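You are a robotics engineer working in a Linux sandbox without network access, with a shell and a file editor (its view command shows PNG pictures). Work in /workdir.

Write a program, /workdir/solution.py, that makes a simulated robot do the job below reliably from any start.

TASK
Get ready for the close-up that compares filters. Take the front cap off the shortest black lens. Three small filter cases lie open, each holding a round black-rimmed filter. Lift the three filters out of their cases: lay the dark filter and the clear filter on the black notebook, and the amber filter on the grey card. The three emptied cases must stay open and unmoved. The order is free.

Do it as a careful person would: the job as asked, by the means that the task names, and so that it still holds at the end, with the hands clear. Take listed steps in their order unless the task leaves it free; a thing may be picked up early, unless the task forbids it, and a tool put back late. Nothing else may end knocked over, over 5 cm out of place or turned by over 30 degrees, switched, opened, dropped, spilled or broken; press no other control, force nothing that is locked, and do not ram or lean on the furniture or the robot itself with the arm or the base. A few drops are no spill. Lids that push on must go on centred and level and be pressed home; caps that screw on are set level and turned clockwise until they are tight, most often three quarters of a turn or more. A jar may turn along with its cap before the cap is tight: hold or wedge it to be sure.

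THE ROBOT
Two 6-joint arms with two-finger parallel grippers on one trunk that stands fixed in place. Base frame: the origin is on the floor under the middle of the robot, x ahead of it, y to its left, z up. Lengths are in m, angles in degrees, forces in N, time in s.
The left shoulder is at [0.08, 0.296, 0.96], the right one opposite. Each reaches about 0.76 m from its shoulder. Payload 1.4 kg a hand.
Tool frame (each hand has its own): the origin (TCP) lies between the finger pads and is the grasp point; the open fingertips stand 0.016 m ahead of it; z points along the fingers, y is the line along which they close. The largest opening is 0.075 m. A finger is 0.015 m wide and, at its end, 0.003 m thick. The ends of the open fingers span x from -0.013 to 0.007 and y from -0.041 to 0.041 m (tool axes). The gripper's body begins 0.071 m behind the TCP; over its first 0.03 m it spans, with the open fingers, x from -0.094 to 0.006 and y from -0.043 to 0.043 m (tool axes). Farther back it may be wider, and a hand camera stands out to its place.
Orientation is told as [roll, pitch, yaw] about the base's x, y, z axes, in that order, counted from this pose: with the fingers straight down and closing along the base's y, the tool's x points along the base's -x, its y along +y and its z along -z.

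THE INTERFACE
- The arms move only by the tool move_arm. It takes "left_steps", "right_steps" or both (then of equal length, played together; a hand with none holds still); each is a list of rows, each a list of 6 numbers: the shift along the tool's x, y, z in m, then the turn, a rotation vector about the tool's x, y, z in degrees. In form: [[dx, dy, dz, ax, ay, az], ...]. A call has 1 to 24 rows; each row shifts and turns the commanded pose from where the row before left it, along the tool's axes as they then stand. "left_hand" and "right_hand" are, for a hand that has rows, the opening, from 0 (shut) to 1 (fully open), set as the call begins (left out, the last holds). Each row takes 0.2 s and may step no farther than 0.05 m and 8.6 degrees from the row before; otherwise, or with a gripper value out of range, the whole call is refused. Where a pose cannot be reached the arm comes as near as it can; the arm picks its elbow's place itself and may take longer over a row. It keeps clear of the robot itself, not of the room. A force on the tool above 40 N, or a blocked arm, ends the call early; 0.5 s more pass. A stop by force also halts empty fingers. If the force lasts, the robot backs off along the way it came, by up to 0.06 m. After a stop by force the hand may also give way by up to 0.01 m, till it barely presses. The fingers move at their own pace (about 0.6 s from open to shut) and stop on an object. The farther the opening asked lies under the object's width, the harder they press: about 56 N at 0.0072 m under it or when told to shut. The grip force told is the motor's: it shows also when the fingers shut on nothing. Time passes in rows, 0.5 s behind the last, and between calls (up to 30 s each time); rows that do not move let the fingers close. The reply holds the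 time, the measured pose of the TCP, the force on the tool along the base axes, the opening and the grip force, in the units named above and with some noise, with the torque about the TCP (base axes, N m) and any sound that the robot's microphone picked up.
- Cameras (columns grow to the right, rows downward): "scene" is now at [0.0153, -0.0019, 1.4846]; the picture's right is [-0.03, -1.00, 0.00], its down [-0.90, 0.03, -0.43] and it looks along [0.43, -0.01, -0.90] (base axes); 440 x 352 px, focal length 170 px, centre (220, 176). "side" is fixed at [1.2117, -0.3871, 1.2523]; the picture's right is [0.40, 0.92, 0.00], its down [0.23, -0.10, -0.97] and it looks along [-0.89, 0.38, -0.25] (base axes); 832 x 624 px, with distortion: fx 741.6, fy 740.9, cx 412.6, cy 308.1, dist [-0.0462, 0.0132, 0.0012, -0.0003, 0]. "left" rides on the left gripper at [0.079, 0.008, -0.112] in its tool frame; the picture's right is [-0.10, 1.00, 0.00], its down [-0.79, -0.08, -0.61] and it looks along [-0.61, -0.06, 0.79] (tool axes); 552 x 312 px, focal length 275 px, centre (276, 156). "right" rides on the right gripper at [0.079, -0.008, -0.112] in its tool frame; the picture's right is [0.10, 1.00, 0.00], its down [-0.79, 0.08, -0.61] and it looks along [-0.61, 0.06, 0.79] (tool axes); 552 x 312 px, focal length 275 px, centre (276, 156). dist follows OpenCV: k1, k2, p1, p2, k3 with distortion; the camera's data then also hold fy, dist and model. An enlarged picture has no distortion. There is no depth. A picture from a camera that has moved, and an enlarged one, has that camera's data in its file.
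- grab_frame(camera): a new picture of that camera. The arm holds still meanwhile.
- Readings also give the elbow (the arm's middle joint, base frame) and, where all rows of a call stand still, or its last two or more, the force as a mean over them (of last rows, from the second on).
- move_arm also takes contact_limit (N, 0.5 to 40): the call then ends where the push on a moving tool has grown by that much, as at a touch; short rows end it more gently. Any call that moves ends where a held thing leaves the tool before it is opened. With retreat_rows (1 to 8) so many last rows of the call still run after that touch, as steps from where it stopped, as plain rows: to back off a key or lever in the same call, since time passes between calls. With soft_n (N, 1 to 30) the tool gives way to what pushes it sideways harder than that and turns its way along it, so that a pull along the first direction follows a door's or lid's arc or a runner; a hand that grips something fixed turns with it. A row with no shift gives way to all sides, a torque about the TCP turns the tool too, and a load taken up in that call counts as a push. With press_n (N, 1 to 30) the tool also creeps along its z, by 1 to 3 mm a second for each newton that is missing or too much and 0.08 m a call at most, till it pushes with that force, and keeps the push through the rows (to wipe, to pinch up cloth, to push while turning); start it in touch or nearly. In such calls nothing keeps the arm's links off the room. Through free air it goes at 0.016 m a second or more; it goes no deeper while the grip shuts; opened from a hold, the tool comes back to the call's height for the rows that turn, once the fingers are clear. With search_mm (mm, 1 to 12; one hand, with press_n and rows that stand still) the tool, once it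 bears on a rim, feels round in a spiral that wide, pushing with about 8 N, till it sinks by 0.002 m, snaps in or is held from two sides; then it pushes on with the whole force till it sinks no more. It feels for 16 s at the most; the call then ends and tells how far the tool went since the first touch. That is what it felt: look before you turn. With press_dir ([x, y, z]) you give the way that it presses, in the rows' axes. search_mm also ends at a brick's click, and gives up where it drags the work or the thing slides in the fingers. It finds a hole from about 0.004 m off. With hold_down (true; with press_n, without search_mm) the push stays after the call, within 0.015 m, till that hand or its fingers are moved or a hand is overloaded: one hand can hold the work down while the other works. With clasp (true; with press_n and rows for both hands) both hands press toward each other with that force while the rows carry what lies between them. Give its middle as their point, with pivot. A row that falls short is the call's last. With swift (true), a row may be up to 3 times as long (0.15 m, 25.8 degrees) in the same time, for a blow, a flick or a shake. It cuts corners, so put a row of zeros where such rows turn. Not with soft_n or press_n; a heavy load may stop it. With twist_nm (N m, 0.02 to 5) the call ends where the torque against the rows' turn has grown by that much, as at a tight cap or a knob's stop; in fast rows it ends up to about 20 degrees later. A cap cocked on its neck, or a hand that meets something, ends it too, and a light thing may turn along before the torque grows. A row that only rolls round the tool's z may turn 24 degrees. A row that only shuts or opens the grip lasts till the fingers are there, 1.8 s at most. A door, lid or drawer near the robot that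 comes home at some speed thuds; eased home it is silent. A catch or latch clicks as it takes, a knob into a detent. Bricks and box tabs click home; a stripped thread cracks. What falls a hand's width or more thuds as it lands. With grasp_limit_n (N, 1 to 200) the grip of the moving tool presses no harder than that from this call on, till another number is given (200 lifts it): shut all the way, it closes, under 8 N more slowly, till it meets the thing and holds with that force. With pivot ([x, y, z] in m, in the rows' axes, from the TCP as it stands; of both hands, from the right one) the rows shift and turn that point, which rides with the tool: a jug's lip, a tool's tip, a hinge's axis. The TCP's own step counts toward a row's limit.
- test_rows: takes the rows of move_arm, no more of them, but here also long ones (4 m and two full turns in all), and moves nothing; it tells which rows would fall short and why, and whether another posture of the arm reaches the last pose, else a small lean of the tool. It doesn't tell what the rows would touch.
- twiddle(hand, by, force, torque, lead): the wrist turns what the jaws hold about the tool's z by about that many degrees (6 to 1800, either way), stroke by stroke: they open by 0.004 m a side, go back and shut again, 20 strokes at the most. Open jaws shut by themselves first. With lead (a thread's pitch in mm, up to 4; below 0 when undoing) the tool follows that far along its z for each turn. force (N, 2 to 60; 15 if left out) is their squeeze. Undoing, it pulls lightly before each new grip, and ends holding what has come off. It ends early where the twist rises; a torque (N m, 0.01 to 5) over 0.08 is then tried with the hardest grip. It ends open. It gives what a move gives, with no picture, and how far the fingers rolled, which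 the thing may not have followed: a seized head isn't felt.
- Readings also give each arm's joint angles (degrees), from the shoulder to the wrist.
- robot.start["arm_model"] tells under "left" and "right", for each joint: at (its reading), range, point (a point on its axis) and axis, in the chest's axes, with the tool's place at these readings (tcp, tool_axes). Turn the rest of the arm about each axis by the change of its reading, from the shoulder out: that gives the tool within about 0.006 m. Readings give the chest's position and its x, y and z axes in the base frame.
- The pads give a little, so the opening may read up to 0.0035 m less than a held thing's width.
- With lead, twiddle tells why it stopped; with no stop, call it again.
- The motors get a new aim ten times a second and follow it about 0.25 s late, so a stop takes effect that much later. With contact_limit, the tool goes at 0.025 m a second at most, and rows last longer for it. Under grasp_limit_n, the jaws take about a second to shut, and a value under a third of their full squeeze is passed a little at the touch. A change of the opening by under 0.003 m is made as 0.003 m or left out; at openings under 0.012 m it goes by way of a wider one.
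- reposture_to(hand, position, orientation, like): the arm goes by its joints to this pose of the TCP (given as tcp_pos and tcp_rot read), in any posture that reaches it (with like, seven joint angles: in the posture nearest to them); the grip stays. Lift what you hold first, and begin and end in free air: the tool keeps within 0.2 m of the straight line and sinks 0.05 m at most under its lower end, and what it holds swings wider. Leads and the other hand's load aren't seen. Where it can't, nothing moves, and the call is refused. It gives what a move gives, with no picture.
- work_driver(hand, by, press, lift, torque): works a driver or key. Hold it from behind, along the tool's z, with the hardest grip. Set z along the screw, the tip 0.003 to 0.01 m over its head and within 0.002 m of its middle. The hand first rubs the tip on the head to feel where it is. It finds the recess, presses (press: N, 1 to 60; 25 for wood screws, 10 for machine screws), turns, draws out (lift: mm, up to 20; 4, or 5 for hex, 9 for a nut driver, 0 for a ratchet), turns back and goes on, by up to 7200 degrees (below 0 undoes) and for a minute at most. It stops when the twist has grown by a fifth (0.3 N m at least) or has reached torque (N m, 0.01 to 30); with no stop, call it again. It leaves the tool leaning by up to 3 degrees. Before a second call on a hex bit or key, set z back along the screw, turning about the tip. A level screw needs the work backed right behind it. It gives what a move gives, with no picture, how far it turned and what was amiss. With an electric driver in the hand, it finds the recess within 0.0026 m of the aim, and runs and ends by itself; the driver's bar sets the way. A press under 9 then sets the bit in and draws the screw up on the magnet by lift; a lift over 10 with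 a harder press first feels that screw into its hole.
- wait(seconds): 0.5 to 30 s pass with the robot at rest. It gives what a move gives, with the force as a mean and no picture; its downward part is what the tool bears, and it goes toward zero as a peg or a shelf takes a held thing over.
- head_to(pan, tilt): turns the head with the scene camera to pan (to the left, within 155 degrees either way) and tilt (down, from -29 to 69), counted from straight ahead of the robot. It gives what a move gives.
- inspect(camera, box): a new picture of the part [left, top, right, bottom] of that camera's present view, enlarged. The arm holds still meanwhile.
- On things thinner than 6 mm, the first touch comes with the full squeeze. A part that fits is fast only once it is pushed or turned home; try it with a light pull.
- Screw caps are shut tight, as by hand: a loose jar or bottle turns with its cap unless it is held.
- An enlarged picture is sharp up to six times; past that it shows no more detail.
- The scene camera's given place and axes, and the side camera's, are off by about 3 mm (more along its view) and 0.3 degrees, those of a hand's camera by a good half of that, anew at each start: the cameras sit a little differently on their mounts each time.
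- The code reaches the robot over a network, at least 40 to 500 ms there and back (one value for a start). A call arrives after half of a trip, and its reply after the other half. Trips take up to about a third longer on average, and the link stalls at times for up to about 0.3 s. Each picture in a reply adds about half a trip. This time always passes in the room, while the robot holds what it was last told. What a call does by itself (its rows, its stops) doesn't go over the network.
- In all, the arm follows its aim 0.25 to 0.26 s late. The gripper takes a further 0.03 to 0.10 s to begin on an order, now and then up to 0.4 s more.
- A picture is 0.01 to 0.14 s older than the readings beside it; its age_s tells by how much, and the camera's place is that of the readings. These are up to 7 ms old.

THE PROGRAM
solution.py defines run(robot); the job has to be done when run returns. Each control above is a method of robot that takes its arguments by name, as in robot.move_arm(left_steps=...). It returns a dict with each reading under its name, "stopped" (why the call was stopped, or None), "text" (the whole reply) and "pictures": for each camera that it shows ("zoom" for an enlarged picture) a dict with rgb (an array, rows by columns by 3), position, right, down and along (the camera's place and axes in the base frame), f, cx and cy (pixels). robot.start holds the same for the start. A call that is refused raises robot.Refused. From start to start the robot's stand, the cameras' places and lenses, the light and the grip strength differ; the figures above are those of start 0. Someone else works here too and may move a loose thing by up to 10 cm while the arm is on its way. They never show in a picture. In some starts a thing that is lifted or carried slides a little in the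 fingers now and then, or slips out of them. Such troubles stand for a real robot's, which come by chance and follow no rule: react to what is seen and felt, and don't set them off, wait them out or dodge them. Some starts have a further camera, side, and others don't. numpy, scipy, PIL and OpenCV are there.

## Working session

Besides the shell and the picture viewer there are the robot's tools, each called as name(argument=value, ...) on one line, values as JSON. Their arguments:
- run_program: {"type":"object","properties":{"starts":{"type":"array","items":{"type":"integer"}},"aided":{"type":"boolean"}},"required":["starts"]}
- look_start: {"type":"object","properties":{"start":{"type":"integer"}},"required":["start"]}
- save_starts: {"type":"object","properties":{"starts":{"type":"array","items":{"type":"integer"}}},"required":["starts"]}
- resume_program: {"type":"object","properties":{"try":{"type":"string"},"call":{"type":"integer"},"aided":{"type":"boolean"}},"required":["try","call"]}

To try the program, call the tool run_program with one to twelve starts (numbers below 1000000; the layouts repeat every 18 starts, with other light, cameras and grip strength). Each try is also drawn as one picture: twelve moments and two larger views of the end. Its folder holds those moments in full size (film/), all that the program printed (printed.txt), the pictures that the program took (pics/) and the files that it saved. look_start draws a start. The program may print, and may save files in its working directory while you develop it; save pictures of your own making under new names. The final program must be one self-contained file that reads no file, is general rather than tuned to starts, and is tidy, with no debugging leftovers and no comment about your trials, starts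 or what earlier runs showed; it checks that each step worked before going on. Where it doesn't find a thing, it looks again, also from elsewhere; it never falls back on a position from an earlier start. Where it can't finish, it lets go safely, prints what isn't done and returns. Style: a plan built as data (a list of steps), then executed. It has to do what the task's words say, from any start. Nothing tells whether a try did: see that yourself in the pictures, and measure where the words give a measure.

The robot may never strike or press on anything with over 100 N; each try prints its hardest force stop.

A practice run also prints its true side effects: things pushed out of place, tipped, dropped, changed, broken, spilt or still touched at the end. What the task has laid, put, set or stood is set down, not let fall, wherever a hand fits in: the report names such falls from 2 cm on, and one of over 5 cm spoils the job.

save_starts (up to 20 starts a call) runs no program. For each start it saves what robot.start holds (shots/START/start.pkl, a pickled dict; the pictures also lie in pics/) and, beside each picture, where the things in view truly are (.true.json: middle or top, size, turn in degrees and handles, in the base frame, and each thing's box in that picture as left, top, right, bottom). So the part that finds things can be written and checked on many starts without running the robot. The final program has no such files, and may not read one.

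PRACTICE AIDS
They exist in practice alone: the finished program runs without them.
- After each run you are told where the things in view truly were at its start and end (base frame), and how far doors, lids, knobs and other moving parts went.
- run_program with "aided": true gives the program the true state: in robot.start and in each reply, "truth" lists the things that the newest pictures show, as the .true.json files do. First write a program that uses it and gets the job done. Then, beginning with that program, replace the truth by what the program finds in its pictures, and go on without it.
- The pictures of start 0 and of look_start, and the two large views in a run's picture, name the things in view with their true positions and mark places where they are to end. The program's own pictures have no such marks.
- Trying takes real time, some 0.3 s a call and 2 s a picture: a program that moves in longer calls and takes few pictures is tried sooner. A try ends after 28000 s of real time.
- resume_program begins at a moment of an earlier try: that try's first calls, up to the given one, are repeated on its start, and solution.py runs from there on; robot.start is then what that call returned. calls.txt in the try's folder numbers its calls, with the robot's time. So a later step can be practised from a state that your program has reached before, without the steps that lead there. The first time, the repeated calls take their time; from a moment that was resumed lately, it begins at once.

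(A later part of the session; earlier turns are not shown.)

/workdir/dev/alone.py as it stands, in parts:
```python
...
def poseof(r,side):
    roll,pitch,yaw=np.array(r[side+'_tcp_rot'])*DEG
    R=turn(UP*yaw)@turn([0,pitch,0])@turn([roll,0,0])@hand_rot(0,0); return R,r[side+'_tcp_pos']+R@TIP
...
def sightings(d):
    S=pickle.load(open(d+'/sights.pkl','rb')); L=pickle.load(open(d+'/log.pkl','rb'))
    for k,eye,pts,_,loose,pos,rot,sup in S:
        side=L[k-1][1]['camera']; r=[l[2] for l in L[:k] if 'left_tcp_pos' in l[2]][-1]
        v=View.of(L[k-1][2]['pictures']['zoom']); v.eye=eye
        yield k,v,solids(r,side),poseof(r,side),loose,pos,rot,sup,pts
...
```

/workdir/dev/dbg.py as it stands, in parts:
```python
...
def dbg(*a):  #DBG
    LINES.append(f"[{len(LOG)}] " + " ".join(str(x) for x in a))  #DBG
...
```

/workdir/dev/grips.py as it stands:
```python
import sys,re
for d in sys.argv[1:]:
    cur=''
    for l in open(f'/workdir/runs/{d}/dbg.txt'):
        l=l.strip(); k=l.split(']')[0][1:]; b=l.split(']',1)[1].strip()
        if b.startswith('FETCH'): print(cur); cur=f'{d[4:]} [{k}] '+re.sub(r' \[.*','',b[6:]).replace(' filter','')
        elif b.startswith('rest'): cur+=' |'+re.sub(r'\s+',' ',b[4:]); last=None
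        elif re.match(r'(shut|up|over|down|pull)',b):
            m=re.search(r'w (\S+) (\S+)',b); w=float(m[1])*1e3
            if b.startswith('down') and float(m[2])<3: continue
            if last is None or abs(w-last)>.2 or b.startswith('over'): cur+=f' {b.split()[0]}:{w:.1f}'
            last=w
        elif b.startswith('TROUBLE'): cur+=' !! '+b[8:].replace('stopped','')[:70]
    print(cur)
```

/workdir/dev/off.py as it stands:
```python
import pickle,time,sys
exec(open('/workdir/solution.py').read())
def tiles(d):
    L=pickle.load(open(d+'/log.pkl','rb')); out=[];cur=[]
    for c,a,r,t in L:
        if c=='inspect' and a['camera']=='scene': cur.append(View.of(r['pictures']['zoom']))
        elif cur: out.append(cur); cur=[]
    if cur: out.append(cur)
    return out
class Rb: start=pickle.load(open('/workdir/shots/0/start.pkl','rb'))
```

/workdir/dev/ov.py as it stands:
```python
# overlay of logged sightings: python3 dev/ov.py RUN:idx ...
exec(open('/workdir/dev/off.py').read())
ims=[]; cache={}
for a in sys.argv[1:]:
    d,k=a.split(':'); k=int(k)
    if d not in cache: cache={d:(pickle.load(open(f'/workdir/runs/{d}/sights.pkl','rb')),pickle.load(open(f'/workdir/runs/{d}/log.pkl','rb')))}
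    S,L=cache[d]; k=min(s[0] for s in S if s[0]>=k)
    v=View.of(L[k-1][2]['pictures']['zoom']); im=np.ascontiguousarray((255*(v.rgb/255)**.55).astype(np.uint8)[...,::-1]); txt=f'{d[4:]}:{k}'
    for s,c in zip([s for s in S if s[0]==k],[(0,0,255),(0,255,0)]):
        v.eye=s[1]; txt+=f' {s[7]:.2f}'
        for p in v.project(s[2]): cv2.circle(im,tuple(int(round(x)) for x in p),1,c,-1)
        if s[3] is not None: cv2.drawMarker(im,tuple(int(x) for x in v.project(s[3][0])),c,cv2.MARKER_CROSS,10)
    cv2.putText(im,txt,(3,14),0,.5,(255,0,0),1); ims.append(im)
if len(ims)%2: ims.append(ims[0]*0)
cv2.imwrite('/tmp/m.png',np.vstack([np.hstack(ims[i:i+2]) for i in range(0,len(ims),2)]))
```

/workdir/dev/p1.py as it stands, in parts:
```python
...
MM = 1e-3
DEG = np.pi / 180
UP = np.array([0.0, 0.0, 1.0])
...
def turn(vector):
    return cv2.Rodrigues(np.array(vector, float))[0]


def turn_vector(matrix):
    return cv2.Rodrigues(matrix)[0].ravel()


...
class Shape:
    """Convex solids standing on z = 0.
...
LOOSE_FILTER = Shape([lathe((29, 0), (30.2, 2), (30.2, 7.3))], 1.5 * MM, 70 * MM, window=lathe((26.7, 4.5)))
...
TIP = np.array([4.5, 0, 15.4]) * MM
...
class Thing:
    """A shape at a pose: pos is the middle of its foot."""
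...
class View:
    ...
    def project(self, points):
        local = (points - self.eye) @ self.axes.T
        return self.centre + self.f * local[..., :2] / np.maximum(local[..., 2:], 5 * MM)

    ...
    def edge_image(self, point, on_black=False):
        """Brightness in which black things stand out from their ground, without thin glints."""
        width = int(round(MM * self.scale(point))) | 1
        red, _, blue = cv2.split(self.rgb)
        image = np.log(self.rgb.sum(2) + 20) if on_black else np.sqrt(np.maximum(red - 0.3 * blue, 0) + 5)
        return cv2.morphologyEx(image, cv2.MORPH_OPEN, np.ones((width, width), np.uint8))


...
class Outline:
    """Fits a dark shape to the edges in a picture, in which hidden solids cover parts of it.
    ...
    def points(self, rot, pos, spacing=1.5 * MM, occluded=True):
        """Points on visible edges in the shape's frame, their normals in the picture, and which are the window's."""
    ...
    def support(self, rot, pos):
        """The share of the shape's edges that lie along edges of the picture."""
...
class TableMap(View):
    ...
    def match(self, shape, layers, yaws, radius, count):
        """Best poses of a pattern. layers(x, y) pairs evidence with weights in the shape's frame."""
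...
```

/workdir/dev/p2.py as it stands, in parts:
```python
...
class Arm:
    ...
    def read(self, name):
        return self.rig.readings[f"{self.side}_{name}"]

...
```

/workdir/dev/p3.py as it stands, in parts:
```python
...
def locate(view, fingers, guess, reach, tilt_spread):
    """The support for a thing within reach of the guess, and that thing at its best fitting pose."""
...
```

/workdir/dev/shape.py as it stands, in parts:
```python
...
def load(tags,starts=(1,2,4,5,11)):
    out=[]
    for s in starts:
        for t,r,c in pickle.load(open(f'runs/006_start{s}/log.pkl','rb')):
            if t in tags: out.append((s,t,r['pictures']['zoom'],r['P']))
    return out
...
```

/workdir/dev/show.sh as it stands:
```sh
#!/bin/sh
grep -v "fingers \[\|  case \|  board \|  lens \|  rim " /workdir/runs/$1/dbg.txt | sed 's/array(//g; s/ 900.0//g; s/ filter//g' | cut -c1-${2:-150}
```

```bash
cd /workdir; python dev/grips.py 029_start2 029_start5 029_start4 029_start0 | cut -c1-240; dev/show.sh 029_start0 330 | grep SURVEY | cut -c1-60,180-330 | tail -7
```

```text
start2 [9] front cap right 55 84 | [ 1.8 -1.4 -0.1 -0.6] shut:59.2 over:59.2
start2 [83] amber right 24 45 | [ 1.8 -0.1 0.1 0.0] shut:58.9 over:58.9
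start2 [124] clear left 32 -44 | [-3.0 1.4 0.8 -0.0] shut:58.9 !! the left arm :  in row 6 (left hand): the held thing left the tool; th
start2 [152] clear left 32 -44 | [ 0.5 0.5 -0.2 -0.3] shut:58.0 over:58.0
start2 [192] dark left 24 47 | [-0.8 0.4 0.6 -0.1] shut:58.6 over:58.6

start5 [9] front cap right 55 81 | [-0.8 -1.8 1.1 -0.5] shut:59.2 over:59.2
start5 [87] amber right 28 44 | [-0.9 0.7 -0.2 0.1] shut:59.2 over:59.2
start5 [127] clear left 32 -44 | [-1.0 1.1 0.1 0.2] shut:59.1 over:59.1 over:59.1
start5 [176] clear left 32 -6 | [-0.9 1.3 -0.7 -0.2] shut:59.1 over:59.1 over:59.2
start5 [221] clear left 32 6 | [-3.1 0.2 -1.3 -0.3] shut:59.2 over:59.2 over:59.2
start5 [267] clear left 32 -7 !! the hand camera does not find it where it was
start5 [280] dark left 28 47 | [ 0.4 1.0 1.3 -0.3] shut:58.8 over:58.8
start5 [319] clear left 32 6 | [-1.1 0.5 -1.1 -0.5] shut:59.6 over:59.6

start4 [9] front cap right 55 81 | [ 0.8 -0.5 0.3 -1.1] shut:59.3 over:59.3
start4 [85] amber right 16 -46 | [-0.6 0.3 -0.1 0.0] shut:59.3 over:59.3
start4 [129] clear left 28 -46 | [-0.2 0.7 -0.0 0.1] shut:59.3 over:59.3
start4 [169] dark left 16 46 | [-0.6 -0.1 -1.7 0.1] shut:62.0 | [-0.0 0.5 -0.1 0.2] shut:59.3 over:59.3

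start0 [9] front cap right 55 87 | [ 0.4 -1.1 0.2 -0.7] shut:59.2 over:59.2
start0 [84] amber right 20 -45 | [-0.8 1.2 -0.2 -0.5] shut:59.4 over:59.4 down:59.7 down:59.4
start0 [129] clear left 24 -44 | [-1.0 0.1 0.0 0.1] shut:58.9 over:59.2
start0 [168] dark left 16 48 | [-1.3 0.4 -2.3 0.5] shut:62.1 | [-1.4 -0.2 -0.9 0.5] shut:56.8 | [ 0.8 -0.5 -0.3 -0.2] shut:57.7 !! the left arm :  in row 8 (left hand): the held thing left the tool; th
start0 [226] dark left 20 48 | [-1.9 -0.1 11.6 0.0] | [-0.9 -2.4 14.2 0.2] | [ 0.4 0.7 9.3 -0.3] | [ 1.9 1.1 11.9 -0.0] !! the fingers do not close on its rim
start0 [306] dark left 20 48 | [ 0.1 -0.9 10.0 -0.6] | [ 1.2 -0.1 7.5 -0.5] | [-3.3 2.5 10.5 -1.1] | [ 1.0 -1.7 11.3 -0.9] !! the fingers do not close on its rim
start0 [386] dark left 20 48 | [-1.1 -0.6 10.6 -0.5] | [ 1.1 0.4 8.5 -0.9] | [-1.0 1.5 9.7 -0.3] | [ 1.5 -1.2 9.0 -0.5] !! the fingers do not close on its rim
start0 [461] dark left 20 48 | [-1.7 -0.2 10.6 0.1] | [ 0.4 -1.3 9.3 -0.5] | [-0.1 0.9 11.0 -0.0] | [-0.7 -1.3 12.2 -0.3] !! the fingers do not close on its rim
start0 [543] dark left 20 53 | [-1.8 -1.3 -2.2 -0.8] shut:59.4 over:58.9 down:58.6 down:58.9
[168] SURVEY {'dark ': [515.2, 366.8]), 'clear': ([541.4, 10} {'notebook': ([497.9, 102.9,]), 0), 'grey card': ([ 496.2, -339.4, ]), -88)} [[515.2, 366.8,   0.5]), [ 515.9, -217.9,   -0.4]), [514.8, 266.4,  -0.1
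[226] SURVEY {'dark ': [522.2, 366.7]), 'clear': ([541.4, 10} {'notebook': ([497.9, 102.9,]), 0), 'grey card': ([ 496.2, -339.4, ]), 88)} [[ 515.9, -217.9,   -0.4]), [522.2, 366.7,   4.5]), [514.7, 266.4,  -0.1]
[306] SURVEY {'dark ': [526.7, 368.0]), 'clear': ([541.4, 10} {'notebook': ([497.9, 102.9,]), 0), 'grey card': ([ 496.2, -339.4, ]), -88)} [[ 515.8, -217.9,   -0.4]), [526.7, 368.0,   3.7]), [514.7, 266.4,  -0.1
[386] SURVEY {'dark ': [529.8, 367.3]), 'clear': ([541.4, 10} {'notebook': ([497.9, 102.9,]), 0), 'grey card': ([ 496.2, -339.4, ]), -88)} [[ 515.9, -217.9,   -0.5]), [529.8, 367.3,   3.8]), [514.8, 266.4,  -0.1
[461] SURVEY {'dark ': [530.1, 366.7]), 'clear': ([541.4, 10} {'notebook': ([497.9, 102.9,]), 0), 'grey card': ([ 496.2, -339.4, ]), 88)} [[ 515.8, -217.9,   -0.4]), [530.1, 366.7,   4.0]), [514.7, 266.4,  -0.1]
[543] SURVEY {'dark ': [530.2, 364.3]), 'clear': ([541.4, 10} {'notebook': ([497.9, 102.9,]), 0), 'grey card': ([ 496.2, -339.4, ]), -88)} [[ 515.8, -217.9,   -0.4]), [530.2, 364.3,   5.0]), [514.8, 266.4,  -0.1
[587] SURVEY {'dark ': ([461.6, 103.1, 913.0]), [0.0, 0.0]))-25.8,]), [0.0, 0.0]))} {'notebook': ([497.9, 102.9,]), 0), 'grey card': ([ 496.2, -339.4, ]), -88)} [[ 515.9, -217.9,   -0.5]), [514.7, 266.4,  -0.1])
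```

```bash
cd /workdir; dev/show.sh 029_start0 130 | awk -F'[][]' '$2>=169 && $2<=262' | grep -v SURVEY | cut -c1-112; python dev/ov.py 029_start0:178 029_start0:229 029_start0:234 029_start0:245 029_start0:546 029_start0:552
```

```text
[171]   sight C [518.8 364.9 901.8] [-1.2 -2.7  5.0] 0.86
[171]   sight L [518.2 364.0 906.4] [-1.9 -2.7  5.0] 0.78
[174]   sight C [517.7 364.7 902.6] [-0.7 -2.7  5.3] 0.82
[174]  hover [-0.4 -0.1 -2.3  0.4]
[175]    down 6.0 w 0.0661 0.1 tip [516.3 363.0 917.1] lag [-0.6 -2.1 -3.1] F [4.8, 0.5, 1.9]
[176]    down 2.2 w 0.0661 0.1 tip [515.0 363.1 913.3] lag [-2.0 -2.0 -4.4] F [7.5, 0.7, 3.1]
[177]    down 1.1 w 0.0661 0.1 tip [515.5 362.8 912.2] lag [-1.5 -2.2 -3.0] F [7.1, 0.5, 2.3]
[178]    down -2.3 w 0.0661 0.0 tip [515.3 363.1 908.8] lag [-1.9 -1.9 -3.9] F [1.0, -0.6, -0.2]
[178]  rest [-1.3  0.4 -2.3  0.5]
[179]   sight C [518.3 367.2 901.2] [-1.0 -3.2  5.0] 0.84
[180]  shut w 0.0621 7.9 tip [515.4 363.4 909.2] lag [-1.8 -1.6 -3.5] F [-1.0, 0.3, -1.5]
[185]   sight C [519.9 364.5 902.2] [-1.0 -2.9  8.8] 0.8
[185]   sight L [519.0 363.4 907.8] [-2.7 -1.8  8.9] 0.69
[188]   sight C [519.5 364.5 902.6] [-1.0 -3.1  8.8] 0.83
[188]  hover [0.6 0.1 3.5 0.7]
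[190]   sight C [519.6 365.1 902.3] [-1.3 -3.5  8.4] 0.83
[190]  hover [-0.6 -0.9 -0.8  0.5]
[191]    down 6.3 w 0.0661 0.1 tip [516.7 363.0 917.0] lag [-2.6 -0.3 -5.2] F [6.1, -0.2, 0.9]
[192]    down 3.7 w 0.0661 0.0 tip [517.5 362.8 914.4] lag [-1.9 -0.4 -5.3] F [5.4, 1.3, 0.5]
[193]    down 2.8 w 0.0661 0.0 tip [518.3 362.9 913.6] lag [-1.3 -0.3 -3.6] F [4.6, 0.9, 1.4]
[194]    down -0.8 w 0.0661 0.0 tip [517.5 362.6 909.9] lag [-2.2 -0.6 -4.8] F [3.5, 1.3, -0.5]
[195]    down -1.0 w 0.0661 0.1 tip [517.6 362.2 909.7] lag [-2.3 -0.9 -2.5] F [9.5, 0.9, 3.5]
[196]  rest [-1.4 -0.2 -0.9  0.5]
[197]   sight C [519.8 366.4 901.5] [-1.5 -3.4  8.4] 0.82
[198]  shut w 0.0568 4.0 tip [518.4 363.4 912.6] lag [-1.3  0.3 -2.1] F [5.1, -0.1, 1.5]
[203]   sight C [524.6 363.0 904.2] [-1.8 -3.9  8.6] 0.82
[203]   sight L [523.7 362.0 909.6] [-4.1 -2.5  8.7] 0.68
[206]   sight C [523.6 364.3 903.6] [-2.4 -4.8  8.0] 0.82
[206]  hover [-1.5 -2.4  3.1  1.5]
[208]   sight C [523.9 365.1 903.8] [-2.5 -4.9  7.9] 0.8
[208]  hover [-0.4 -0.1  0.1  0.0]
[209]    down 8.3 w 0.0658 0.1 tip [522.2 364.6 920.5] lag [-1.5 -1.3 -4.2] F [6.2, 0.3, 1.3]
[210]    down 6.2 w 0.0658 0.1 tip [522.8 364.8 918.5] lag [-1.1 -0.9 -3.7] F [5.0, 0.6, 0.6]
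[211]    down 3.4 w 0.0658 0.0 tip [522.7 364.1 915.7] lag [-1.4 -1.6 -4.0] F [1.6, -0.2, 1.5]
[212]    down 1.0 w 0.0658 0.0 tip [522.7 364.7 913.2] lag [-1.6 -0.9 -4.0] F [6.8, 1.2, 1.5]
[213]    down -0.3 w 0.0658 0.2 tip [523.3 364.7 912.0] lag [-1.2 -0.8 -2.7] F [5.9, 0.7, 1.6]
[214]    down -0.3 w 0.0658 0.0 tip [523.4 364.8 912.0] lag [-1.4 -0.6 -0.2] F [5.3, 1.3, 2.8]
[215]  rest [ 0.8 -0.5 -0.3 -0.2]
[216]   sight C [524.6 366.3 902.3] [-2.2 -4.4  8.1] 0.83
[217]  shut w 0.0577 5.1 tip [523.3 365.2 913.3] lag [-1.3 -0.3 -1.4] F [2.3, 0.9, 0.8]
[218]  up w 0.0577 5.8 tip [522.9 365.3 941.1] lag [-1.6 -0.2 -1.6] F [-4.0, 0.0, -2.6]
[219] SHORT 233 stopped in row 8 (left hand): the held thing left the tool; the commanded pose is now the measur
[219] TROUBLE the left arm stopped: stopped in row 8 (left hand): the held thing left the tool; the commanded po
[226]   refine 0.84
[226]   refine 0.89
[226]   refine 0.92
[226]   refine 0.9
[226]   refine 0.28
[226]   refine 0.13
[226] FETCH dark left 20 48 [455.9 102.9 913.0]
[229]   sight C [525.8 367.9 899.7] [-7.1 -9.9  2.8] 0.66
[229]   sight L [522.0 350.6 907.5] [-2.6 -7.1  2.6] 0.61
[232]   sight C [526.3 372.5] [ -6.7 -10.4   2.3] 0.64
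[232]  hover [-4.8 -5.7  8.2 -0.1]
[234]   sight C [527.4 373.5 899.6] [ -6.8 -10.6   1.8] 0.66
[234]  hover [-1.3 -0.2  2.1  0.3]
[235]    down 11.4 w 0.0647 0.1 tip [521.7 373.0 919.0] lag [-0.2 -1.6  0.8] F [4.7, 0.5, 3.9]
[236]    down 11.0 w 0.0647 0.0 tip [521.9 373.1 918.6] lag [-0.5 -1.2  2.8] F [6.3, 1.1, 4.8]
[237]    down 10.9 w 0.0647 0.1 tip [522.1 372.8 918.5] lag [-0.8 -1.3  5.2] F [6.5, 1.5, 4.7]
[238]  rest [-1.9 -0.1 11.6  0.0]
[239]   sight C [528.1 374.2 899.3] [ -6.9 -10.7   1.5] 0.66
[243]   sight C [530.0 373.4 897.8] [ -7.8 -12.0   1.8] 0.64
[243]   sight L [525.9 355.7 908.7] [-7.2 -2.3  2.4] 0.62
[246]   sight C [528.5 374.0 899.3] [ -6.9 -11.1   1.7] 0.63
[246]  hover [-0.1 -2.1  6.7 -1.2]
[248]   sight C [530.3 375.3 897.3] [ -7.5 -11.8   0.8] 0.66
[248]  hover [-0.7 -1.4  7.4  0.4]
[250]   sight C [530.9 376.1 897.9] [ -7.4 -11.4   0.8] 0.66
[250]  hover [-0.8 -2.2  4.1 -0.5]
[252]   sight C [532.5 377.7 896.0] [ -7.8 -11.9   0.4] 0.64
[252]  hover [-2.3 -1.5  5.2  0.6]
[253]    down 14.4 w 0.0658 0.1 tip [526.9 377.6 918.4] lag [ 0.3 -1.2 15.3] F [1.0, -0.8, 8.8]
[254]    down 14.0 w 0.0658 0.1 tip [527.8 377.3 918.2] lag [ 0.3 -0.8 19.3] F [3.5, 1.7, 10.3]
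[255]    down 13.8 w 0.0658 0.0 tip [528.2 377.7 918.0] lag [-0.1  0.1 23.0] F [0.7, 0.2, 10.2]
[256]  rest [-0.9 -2.4 14.2  0.2]
[257]   sight C [534.7 378.0 895.6] [ -7.8 -11.8   0.1] 0.65
[261]   sight C [536.5 376.7 895.4] [ -8.7 -13.1   0.1] 0.64
[261]   sight L [530.0 356.8 908.9] [-7.3 -2.5  0.7] 0.62
```

View /tmp/m.png

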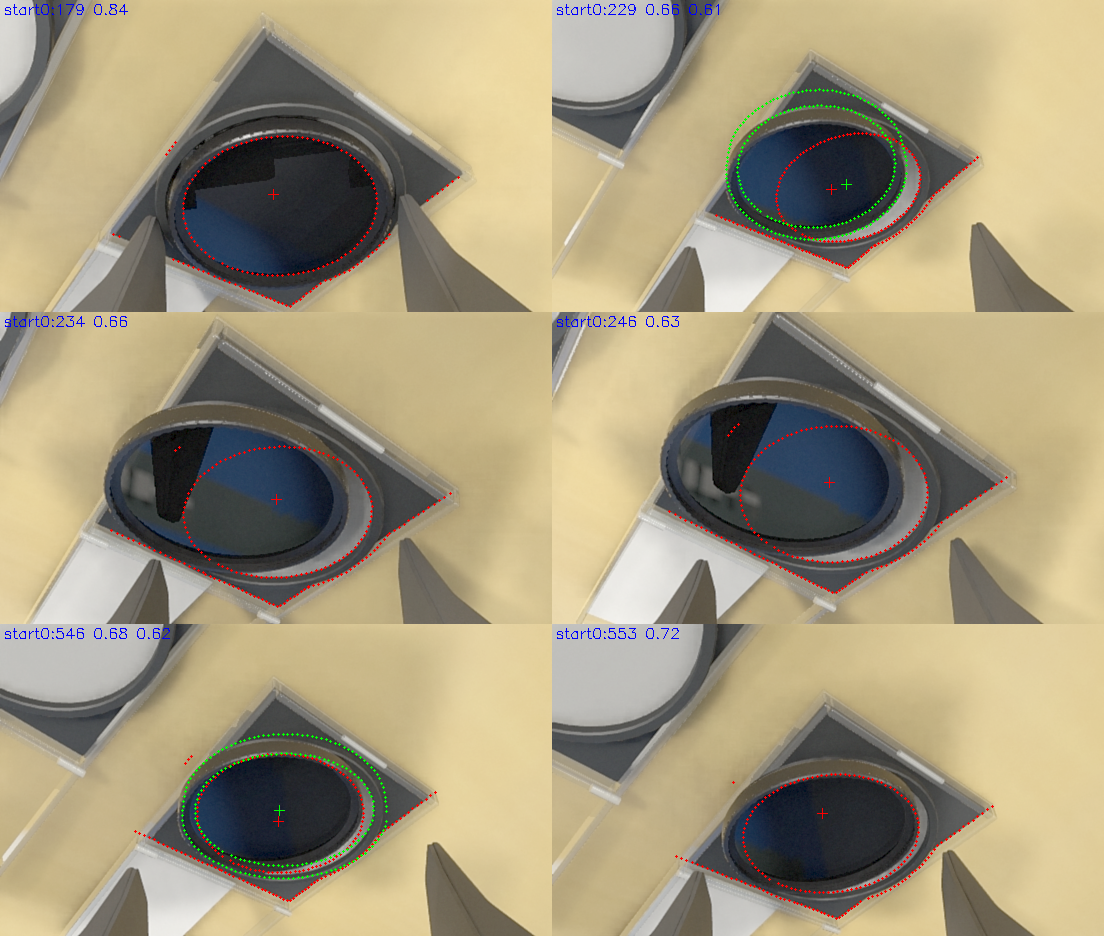

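```bash
cd /workdir; cat > dev/rests.py <<'E'
# at each rest: offset of TIP by the hover sighting and by the sighting at rest; width before and after shutting
import sys,re; A=sys.argv[1:]; sys.argv=['x']
exec(open('/workdir/dev/alone.py').read())
for d in A:
    L=pickle.load(open(f'/workdir/runs/{d}/log.pkl','rb')); S=pickle.load(open(f'/workdir/runs/{d}/sights.pkl','rb'))
    T=open(f'/workdir/runs/{d}/dbg.txt').read().split('\n')
    for i,l in enumerate(T):
        m=re.match(r'\[(\d+)\]  rest \[(.*)\]',l)
        if not m: continue
        k=int(m[1]); s1=[s for s in S if s[0]>k]; s0=[s for s in S if s[0]<=k][-1]
        if not s1 or s1[0][0]!=k+1: continue
        side=L[k][1]['camera']; r=L[k-1][2]; R,tip=poseof(r,side); out=[]
        for s in (s0,s1[0]):
            pos,rot=s[5:7]; up=rot[:,2]; left=R[:,1]-up*(R[:,1]@up); left/=np.linalg.norm(left); F=np.c_[np.cross(left,up),left,up]
            out.append(np.r_[(tip-pos)@F/MM,np.arcsin(R[:,1]@up)/DEG])
        z=out[0][2]; base=63 if z>50 else 0 if s0[4] else 5.9
        if float(m[2].split()[2])>6: continue
        sh=[x for x in T[i:i+4] if ' shut ' in x]
        print(d[:3]+d[9:],k,side[0],'L' if s0[4] else 'K' if base==63 else 'C',f'{np.arccos(-R[:,2]@up)/DEG:.0f}',out[0]-[0,0,base,0],out[1]-[0,0,base,0],f"{s1[0][7]:.2f} {r[side+'_gripper_width']*1e3:.1f}",sh and sh[0].split()[3][3:] or '-')
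E
python dev/rests.py 029_start2 029_start5 029_start4 029_start0
cat > dev/askew.py <<'E'
import sys; A=sys.argv[1:]; sys.argv=['x']
exec(open('/workdir/dev/alone.py').read())
for a in A:
    d,ks=a.split(':'); ks=[int(k) for k in ks.split(',')]
    for k,v,hid,(R,tip),loose,pos,rot,sup,pts in sightings('/workdir/runs/'+d):
        if k in ks and not loose:
            g=Thing(LOOSE_FILTER,pos+6*MM*UP,turn([-1*DEG,-3*DEG,0]))
            s,t=locate(v,hid,g,20*MM,10*DEG); print(k,round(sup,2),pos/MM,round(s,2),t.pos/MM,turn_vector(t.rot)/DEG)
E
python dev/askew.py 029_start0:171,185,203,229,243,261,309,389,464,546
```

```text
0292 30 r K 56 [ 2.8 -1.4  1.1 -0.6] [ 2.6 -0.8  1.5 -0.3] 0.65 62.9 592
0292 97 r C 28 [ 1.5 -0.1  2.6  0.0] [ 0.6 -0.0  2.3  0.0] 0.80 66.0 589
0292 142 l C 32 [-3.1  1.4  3.1 -0.0] [-4.0  0.9  3.2  0.1] 0.76 66.0 589
0292 168 l C 32 [ 0.5  0.5  2.0 -0.3] [-1.0  0.4  1.8 -0.2] 0.77 66.0 58
0292 206 l C 26 [-1.1  0.4  3.1 -0.1] [-1.3  0.5  3.0 -0.1] 0.72 64.8 586
0295 26 r K 55 [ 0.2 -1.8  2.3 -0.5] [ 1.0 -2.0  2.2 -0.7] 0.66 63.0 592
0295 100 r C 29 [-1.2  0.7  2.3  0.1] [-1.5  1.3  2.2  0.2] 0.82 66.1 592
0295 143 l C 32 [-1.1  1.1  2.4  0.2] [-2.3  0.2  2.9  0.3] 0.74 66.0 591
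0295 192 l L 32 [-1.0  1.3  3.1 -0.2] [-2.4  0.3  2.9  0.0] 0.82 68.9 591
0295 238 l L 32 [-3.2  0.3  2.4 -0.3] [-4.1 -0.1  2.1 -0.2] 0.81 69.0 592
0295 293 l C 30 [ 0.3  1.0  3.7 -0.3] [-1.5  2.2  3.8 -0.2] 0.69 66.0 588
0295 334 l L 32 [-1.1  0.5  2.7 -0.5] [-1.7  0.0  2.5 -0.4] 0.82 70.7 596
0294 27 r K 56 [ 1.8 -0.5  1.5 -1.1] [ 1.8 -0.7  2.0 -1.0] 0.64 62.0 593
0294 101 r C 20 [-1.5  0.3  2.5  0.0] [-1.6 -1.1  2.5  0.0] 0.80 65.9 593
0294 145 l C 29 [-0.4  0.7  2.5  0.1] [-1.6 -0.1  2.6  0.2] 0.81 65.9 593
0294 182 l C 16 [-1.9 -0.1  0.9  0.1] [-4.0 -0.8  2.4  0.7] 0.82 65.9 62
0294 200 l C 16 [-1.3  0.5  2.5  0.2] [-3.5 -0.2  3.9  0.3] 0.82 64.7 593
0290 29 r K 55 [ 1.4 -1.1  1.4 -0.7] [ 1.5 -1.2  1.6 -0.7] 0.69 62.9 592
0290 100 r C 20 [-1.8  1.2  2.4 -0.5] [-1.1  0.8  2.3 -0.4] 0.78 65.8 594
0290 145 l C 24 [-1.5  0.1  2.6  0.1] [-1.2 -0.9  2.5  0.1] 0.83 66.1 589
0290 178 l C 14 [-2.6  0.4  0.3  0.5] [-4.9 -0.9  1.8  1.0] 0.84 66.1 621
0290 196 l C 16 [-2.7 -0.2  1.7  0.5] [-3.9 -1.0  2.4  0.6] 0.82 66.1 568
0290 215 l C 17 [-0.5 -0.5  2.3 -0.2] [-1.8 -0.8  3.8 -0.8] 0.83 65.8 577
0290 561 l C 20 [-2.7 -1.3  0.4 -0.8] [-5.3 -2.6  3.1 -0.6] 0.66 64.7 594
171 0.86 [518.8 364.9 901.8] 0.77 [518.2 364.1 906.2] [-1.6 -3.0  0.0]
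185 0.8 [519.9 364.5 902.2] 0.69 [518.9 363.3 908.0] [-2.6 -2.0  0.1]
203 0.82 [524.6 363.0 904.2] 0.69 [523.4 361.8 910.1] [-4.3 -2.8  0.1]
229 0.66 [525.8 367.9 899.7] 0.72 [524.4 352.6 907.5] [-7.3 -1.5  0.2]
243 0.64 [530.0 373.4 897.8] 0.63 [528.1 355.7 909.8] [-9.2  4.5  0.3]
261 0.64 [536.5 376.7 895.4] 0.63 [532.3 358.1 908.5] [-10.5   2.1   0.3]
309 0.68 [529.0 368.6 901.2] 0.72 [528.8 354.9 907.3] [-6.8 -1.7  0.2]
389 0.67 [532.5 367.9 900.8] 0.71 [532.0 353.8 907.3] [-6.9 -1.6  0.2]
464 0.66 [531.8 366.2 901.5] 0.7 [531.9 353.2 907.2] [-6.9 -1.5  0.2]
546 0.68 [526.4 351.4 911.1] 0.65 [533.5 353.7 908.8] [-14.0  -0.4   0.4]
```

```bash
cd /workdir; cat > dev/askew.py <<'E'
import sys; A=sys.argv[1:]; sys.argv=['x']
exec(open('/workdir/dev/alone.py').read())
W=Shape([],window=LOOSE_FILTER.window); ims=[]
for a in A:
    d,ks=a.split(':'); ks=[int(k) for k in ks.split(',')]
    for k,v,hid,(R,tip),loose,pos,rot,sup,pts in sightings('/workdir/runs/'+d):
        if k in ks and not loose:
            g=Thing(LOOSE_FILTER,pos+6*MM*UP,turn([-1*DEG,-3*DEG,0]))
            s,t=locate(v,hid,g,20*MM,10*DEG); o=Outline(v,v.edge_image(pos,True),W,pos,hid)
            print(d,k,'C',round(sup,2),round(o.support(rot,pos+3*MM*rot[:,2]),2),'L',round(s,2),round(o.support(t.rot,t.pos),2),(t.pos-pos)/MM,turn_vector(t.rot)/DEG)
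            if k in (229,243,261,546):
                im=np.ascontiguousarray((255*(v.rgb/255)**.55).astype(np.uint8)[...,::-1])
                for p in v.project(Outline(v,o.image,LOOSE_FILTER,pos,hid).points(t.rot,t.pos,2.5*MM)[0]@t.rot.T+t.pos): cv2.circle(im,tuple(int(round(x)) for x in p),1,(0,0,255),-1)
                ims.append(im)
if len(ims)==4: cv2.imwrite('/tmp/m.png',np.vstack([np.hstack(ims[i:i+2]) for i in range(0,len(ims),2)]))
E
python dev/askew.py 029_start0:87,132,171,185,203,229,243,261,309,389,464,546 > /tmp/a.txt & python dev/askew.py 029_start2:86,127,155,195 029_start5:90,130,283 029_start4:88,132,172; wait; cat /tmp/a.txt
```

```text
029_start2 86 C 0.73 0.68 L 0.69 0.72 [1.1 1.6 1.0] [-0.4  5.1  0.1]
029_start2 127 C 0.8 0.81 L 0.75 0.82 [-0.7  0.8  3.9] [0.3 1.4 0.0]
029_start2 155 C 0.79 0.79 L 0.74 0.81 [-0.4  0.6  3.7] [0.2 1.2 0.0]
029_start2 195 C 0.86 0.76 L 0.73 0.74 [1.9 2.8 0.1] [ 1.7 -0.7 -0.1]
029_start5 90 C 0.77 0.74 L 0.74 0.79 [ 0.1 -0.2  3.4] [0.2 1.0 0.0]
029_start5 130 C 0.74 0.73 L 0.69 0.67 [ 2.7 -2.2  0.6] [-2.1  4.3  0.1]
029_start5 283 C 0.79 0.65 L 0.72 0.72 [-0.0 -0.4  3.4] [-2.5  3.3  0.1]
029_start4 88 C 0.79 0.63 L 0.59 0.68 [-2.8  1.5  5.3] [-3.2  9.3  0.2]
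029_start4 132 C 0.84 0.85 L 0.77 0.85 [ 1.0 -0.3  2.3] [-4.0  1.3  0.1]
029_start4 172 C 0.86 0.85 L 0.75 0.85 [-0.3 -0.4  4.2] [-3.9  0.7  0.1]
029_start0 87 C 0.8 0.64 L 0.65 0.5 [-4.8  4.3  9.2] [ 4.1  2.3 -0.1]
029_start0 132 C 0.87 0.88 L 0.77 0.89 [-0.2  0.6  3.5] [-2.2 -1.6  0.0]
029_start0 171 C 0.86 0.85 L 0.77 0.82 [-0.5 -0.8  4.4] [-1.6 -3.0  0.0]
029_start0 185 C 0.8 0.73 L 0.69 0.77 [-1.0 -1.2  5.8] [-2.6 -2.0  0.1]
029_start0 203 C 0.82 0.71 L 0.69 0.78 [-1.2 -1.3  5.9] [-4.3 -2.8  0.1]
029_start0 229 C 0.66 0.51 L 0.72 0.83 [ -1.3 -15.4   7.8] [-7.3 -1.5  0.2]
029_start0 243 C 0.64 0.46 L 0.63 0.45 [ -1.9 -17.7  12.0] [-9.2  4.5  0.3]
029_start0 261 C 0.64 0.48 L 0.63 0.44 [ -4.2 -18.6  13.1] [-10.5   2.1   0.3]
029_start0 309 C 0.68 0.53 L 0.72 0.81 [ -0.2 -13.7   6.1] [-6.8 -1.7  0.2]
029_start0 389 C 0.67 0.52 L 0.71 0.79 [ -0.5 -14.1   6.6] [-6.9 -1.6  0.2]
029_start0 464 C 0.66 0.51 L 0.7 0.79 [  0.1 -13.0   5.8] [-6.9 -1.5  0.2]
029_start0 546 C 0.68 0.56 L 0.65 0.46 [ 7.0  2.4 -2.3] [-14.0  -0.4   0.4]
```

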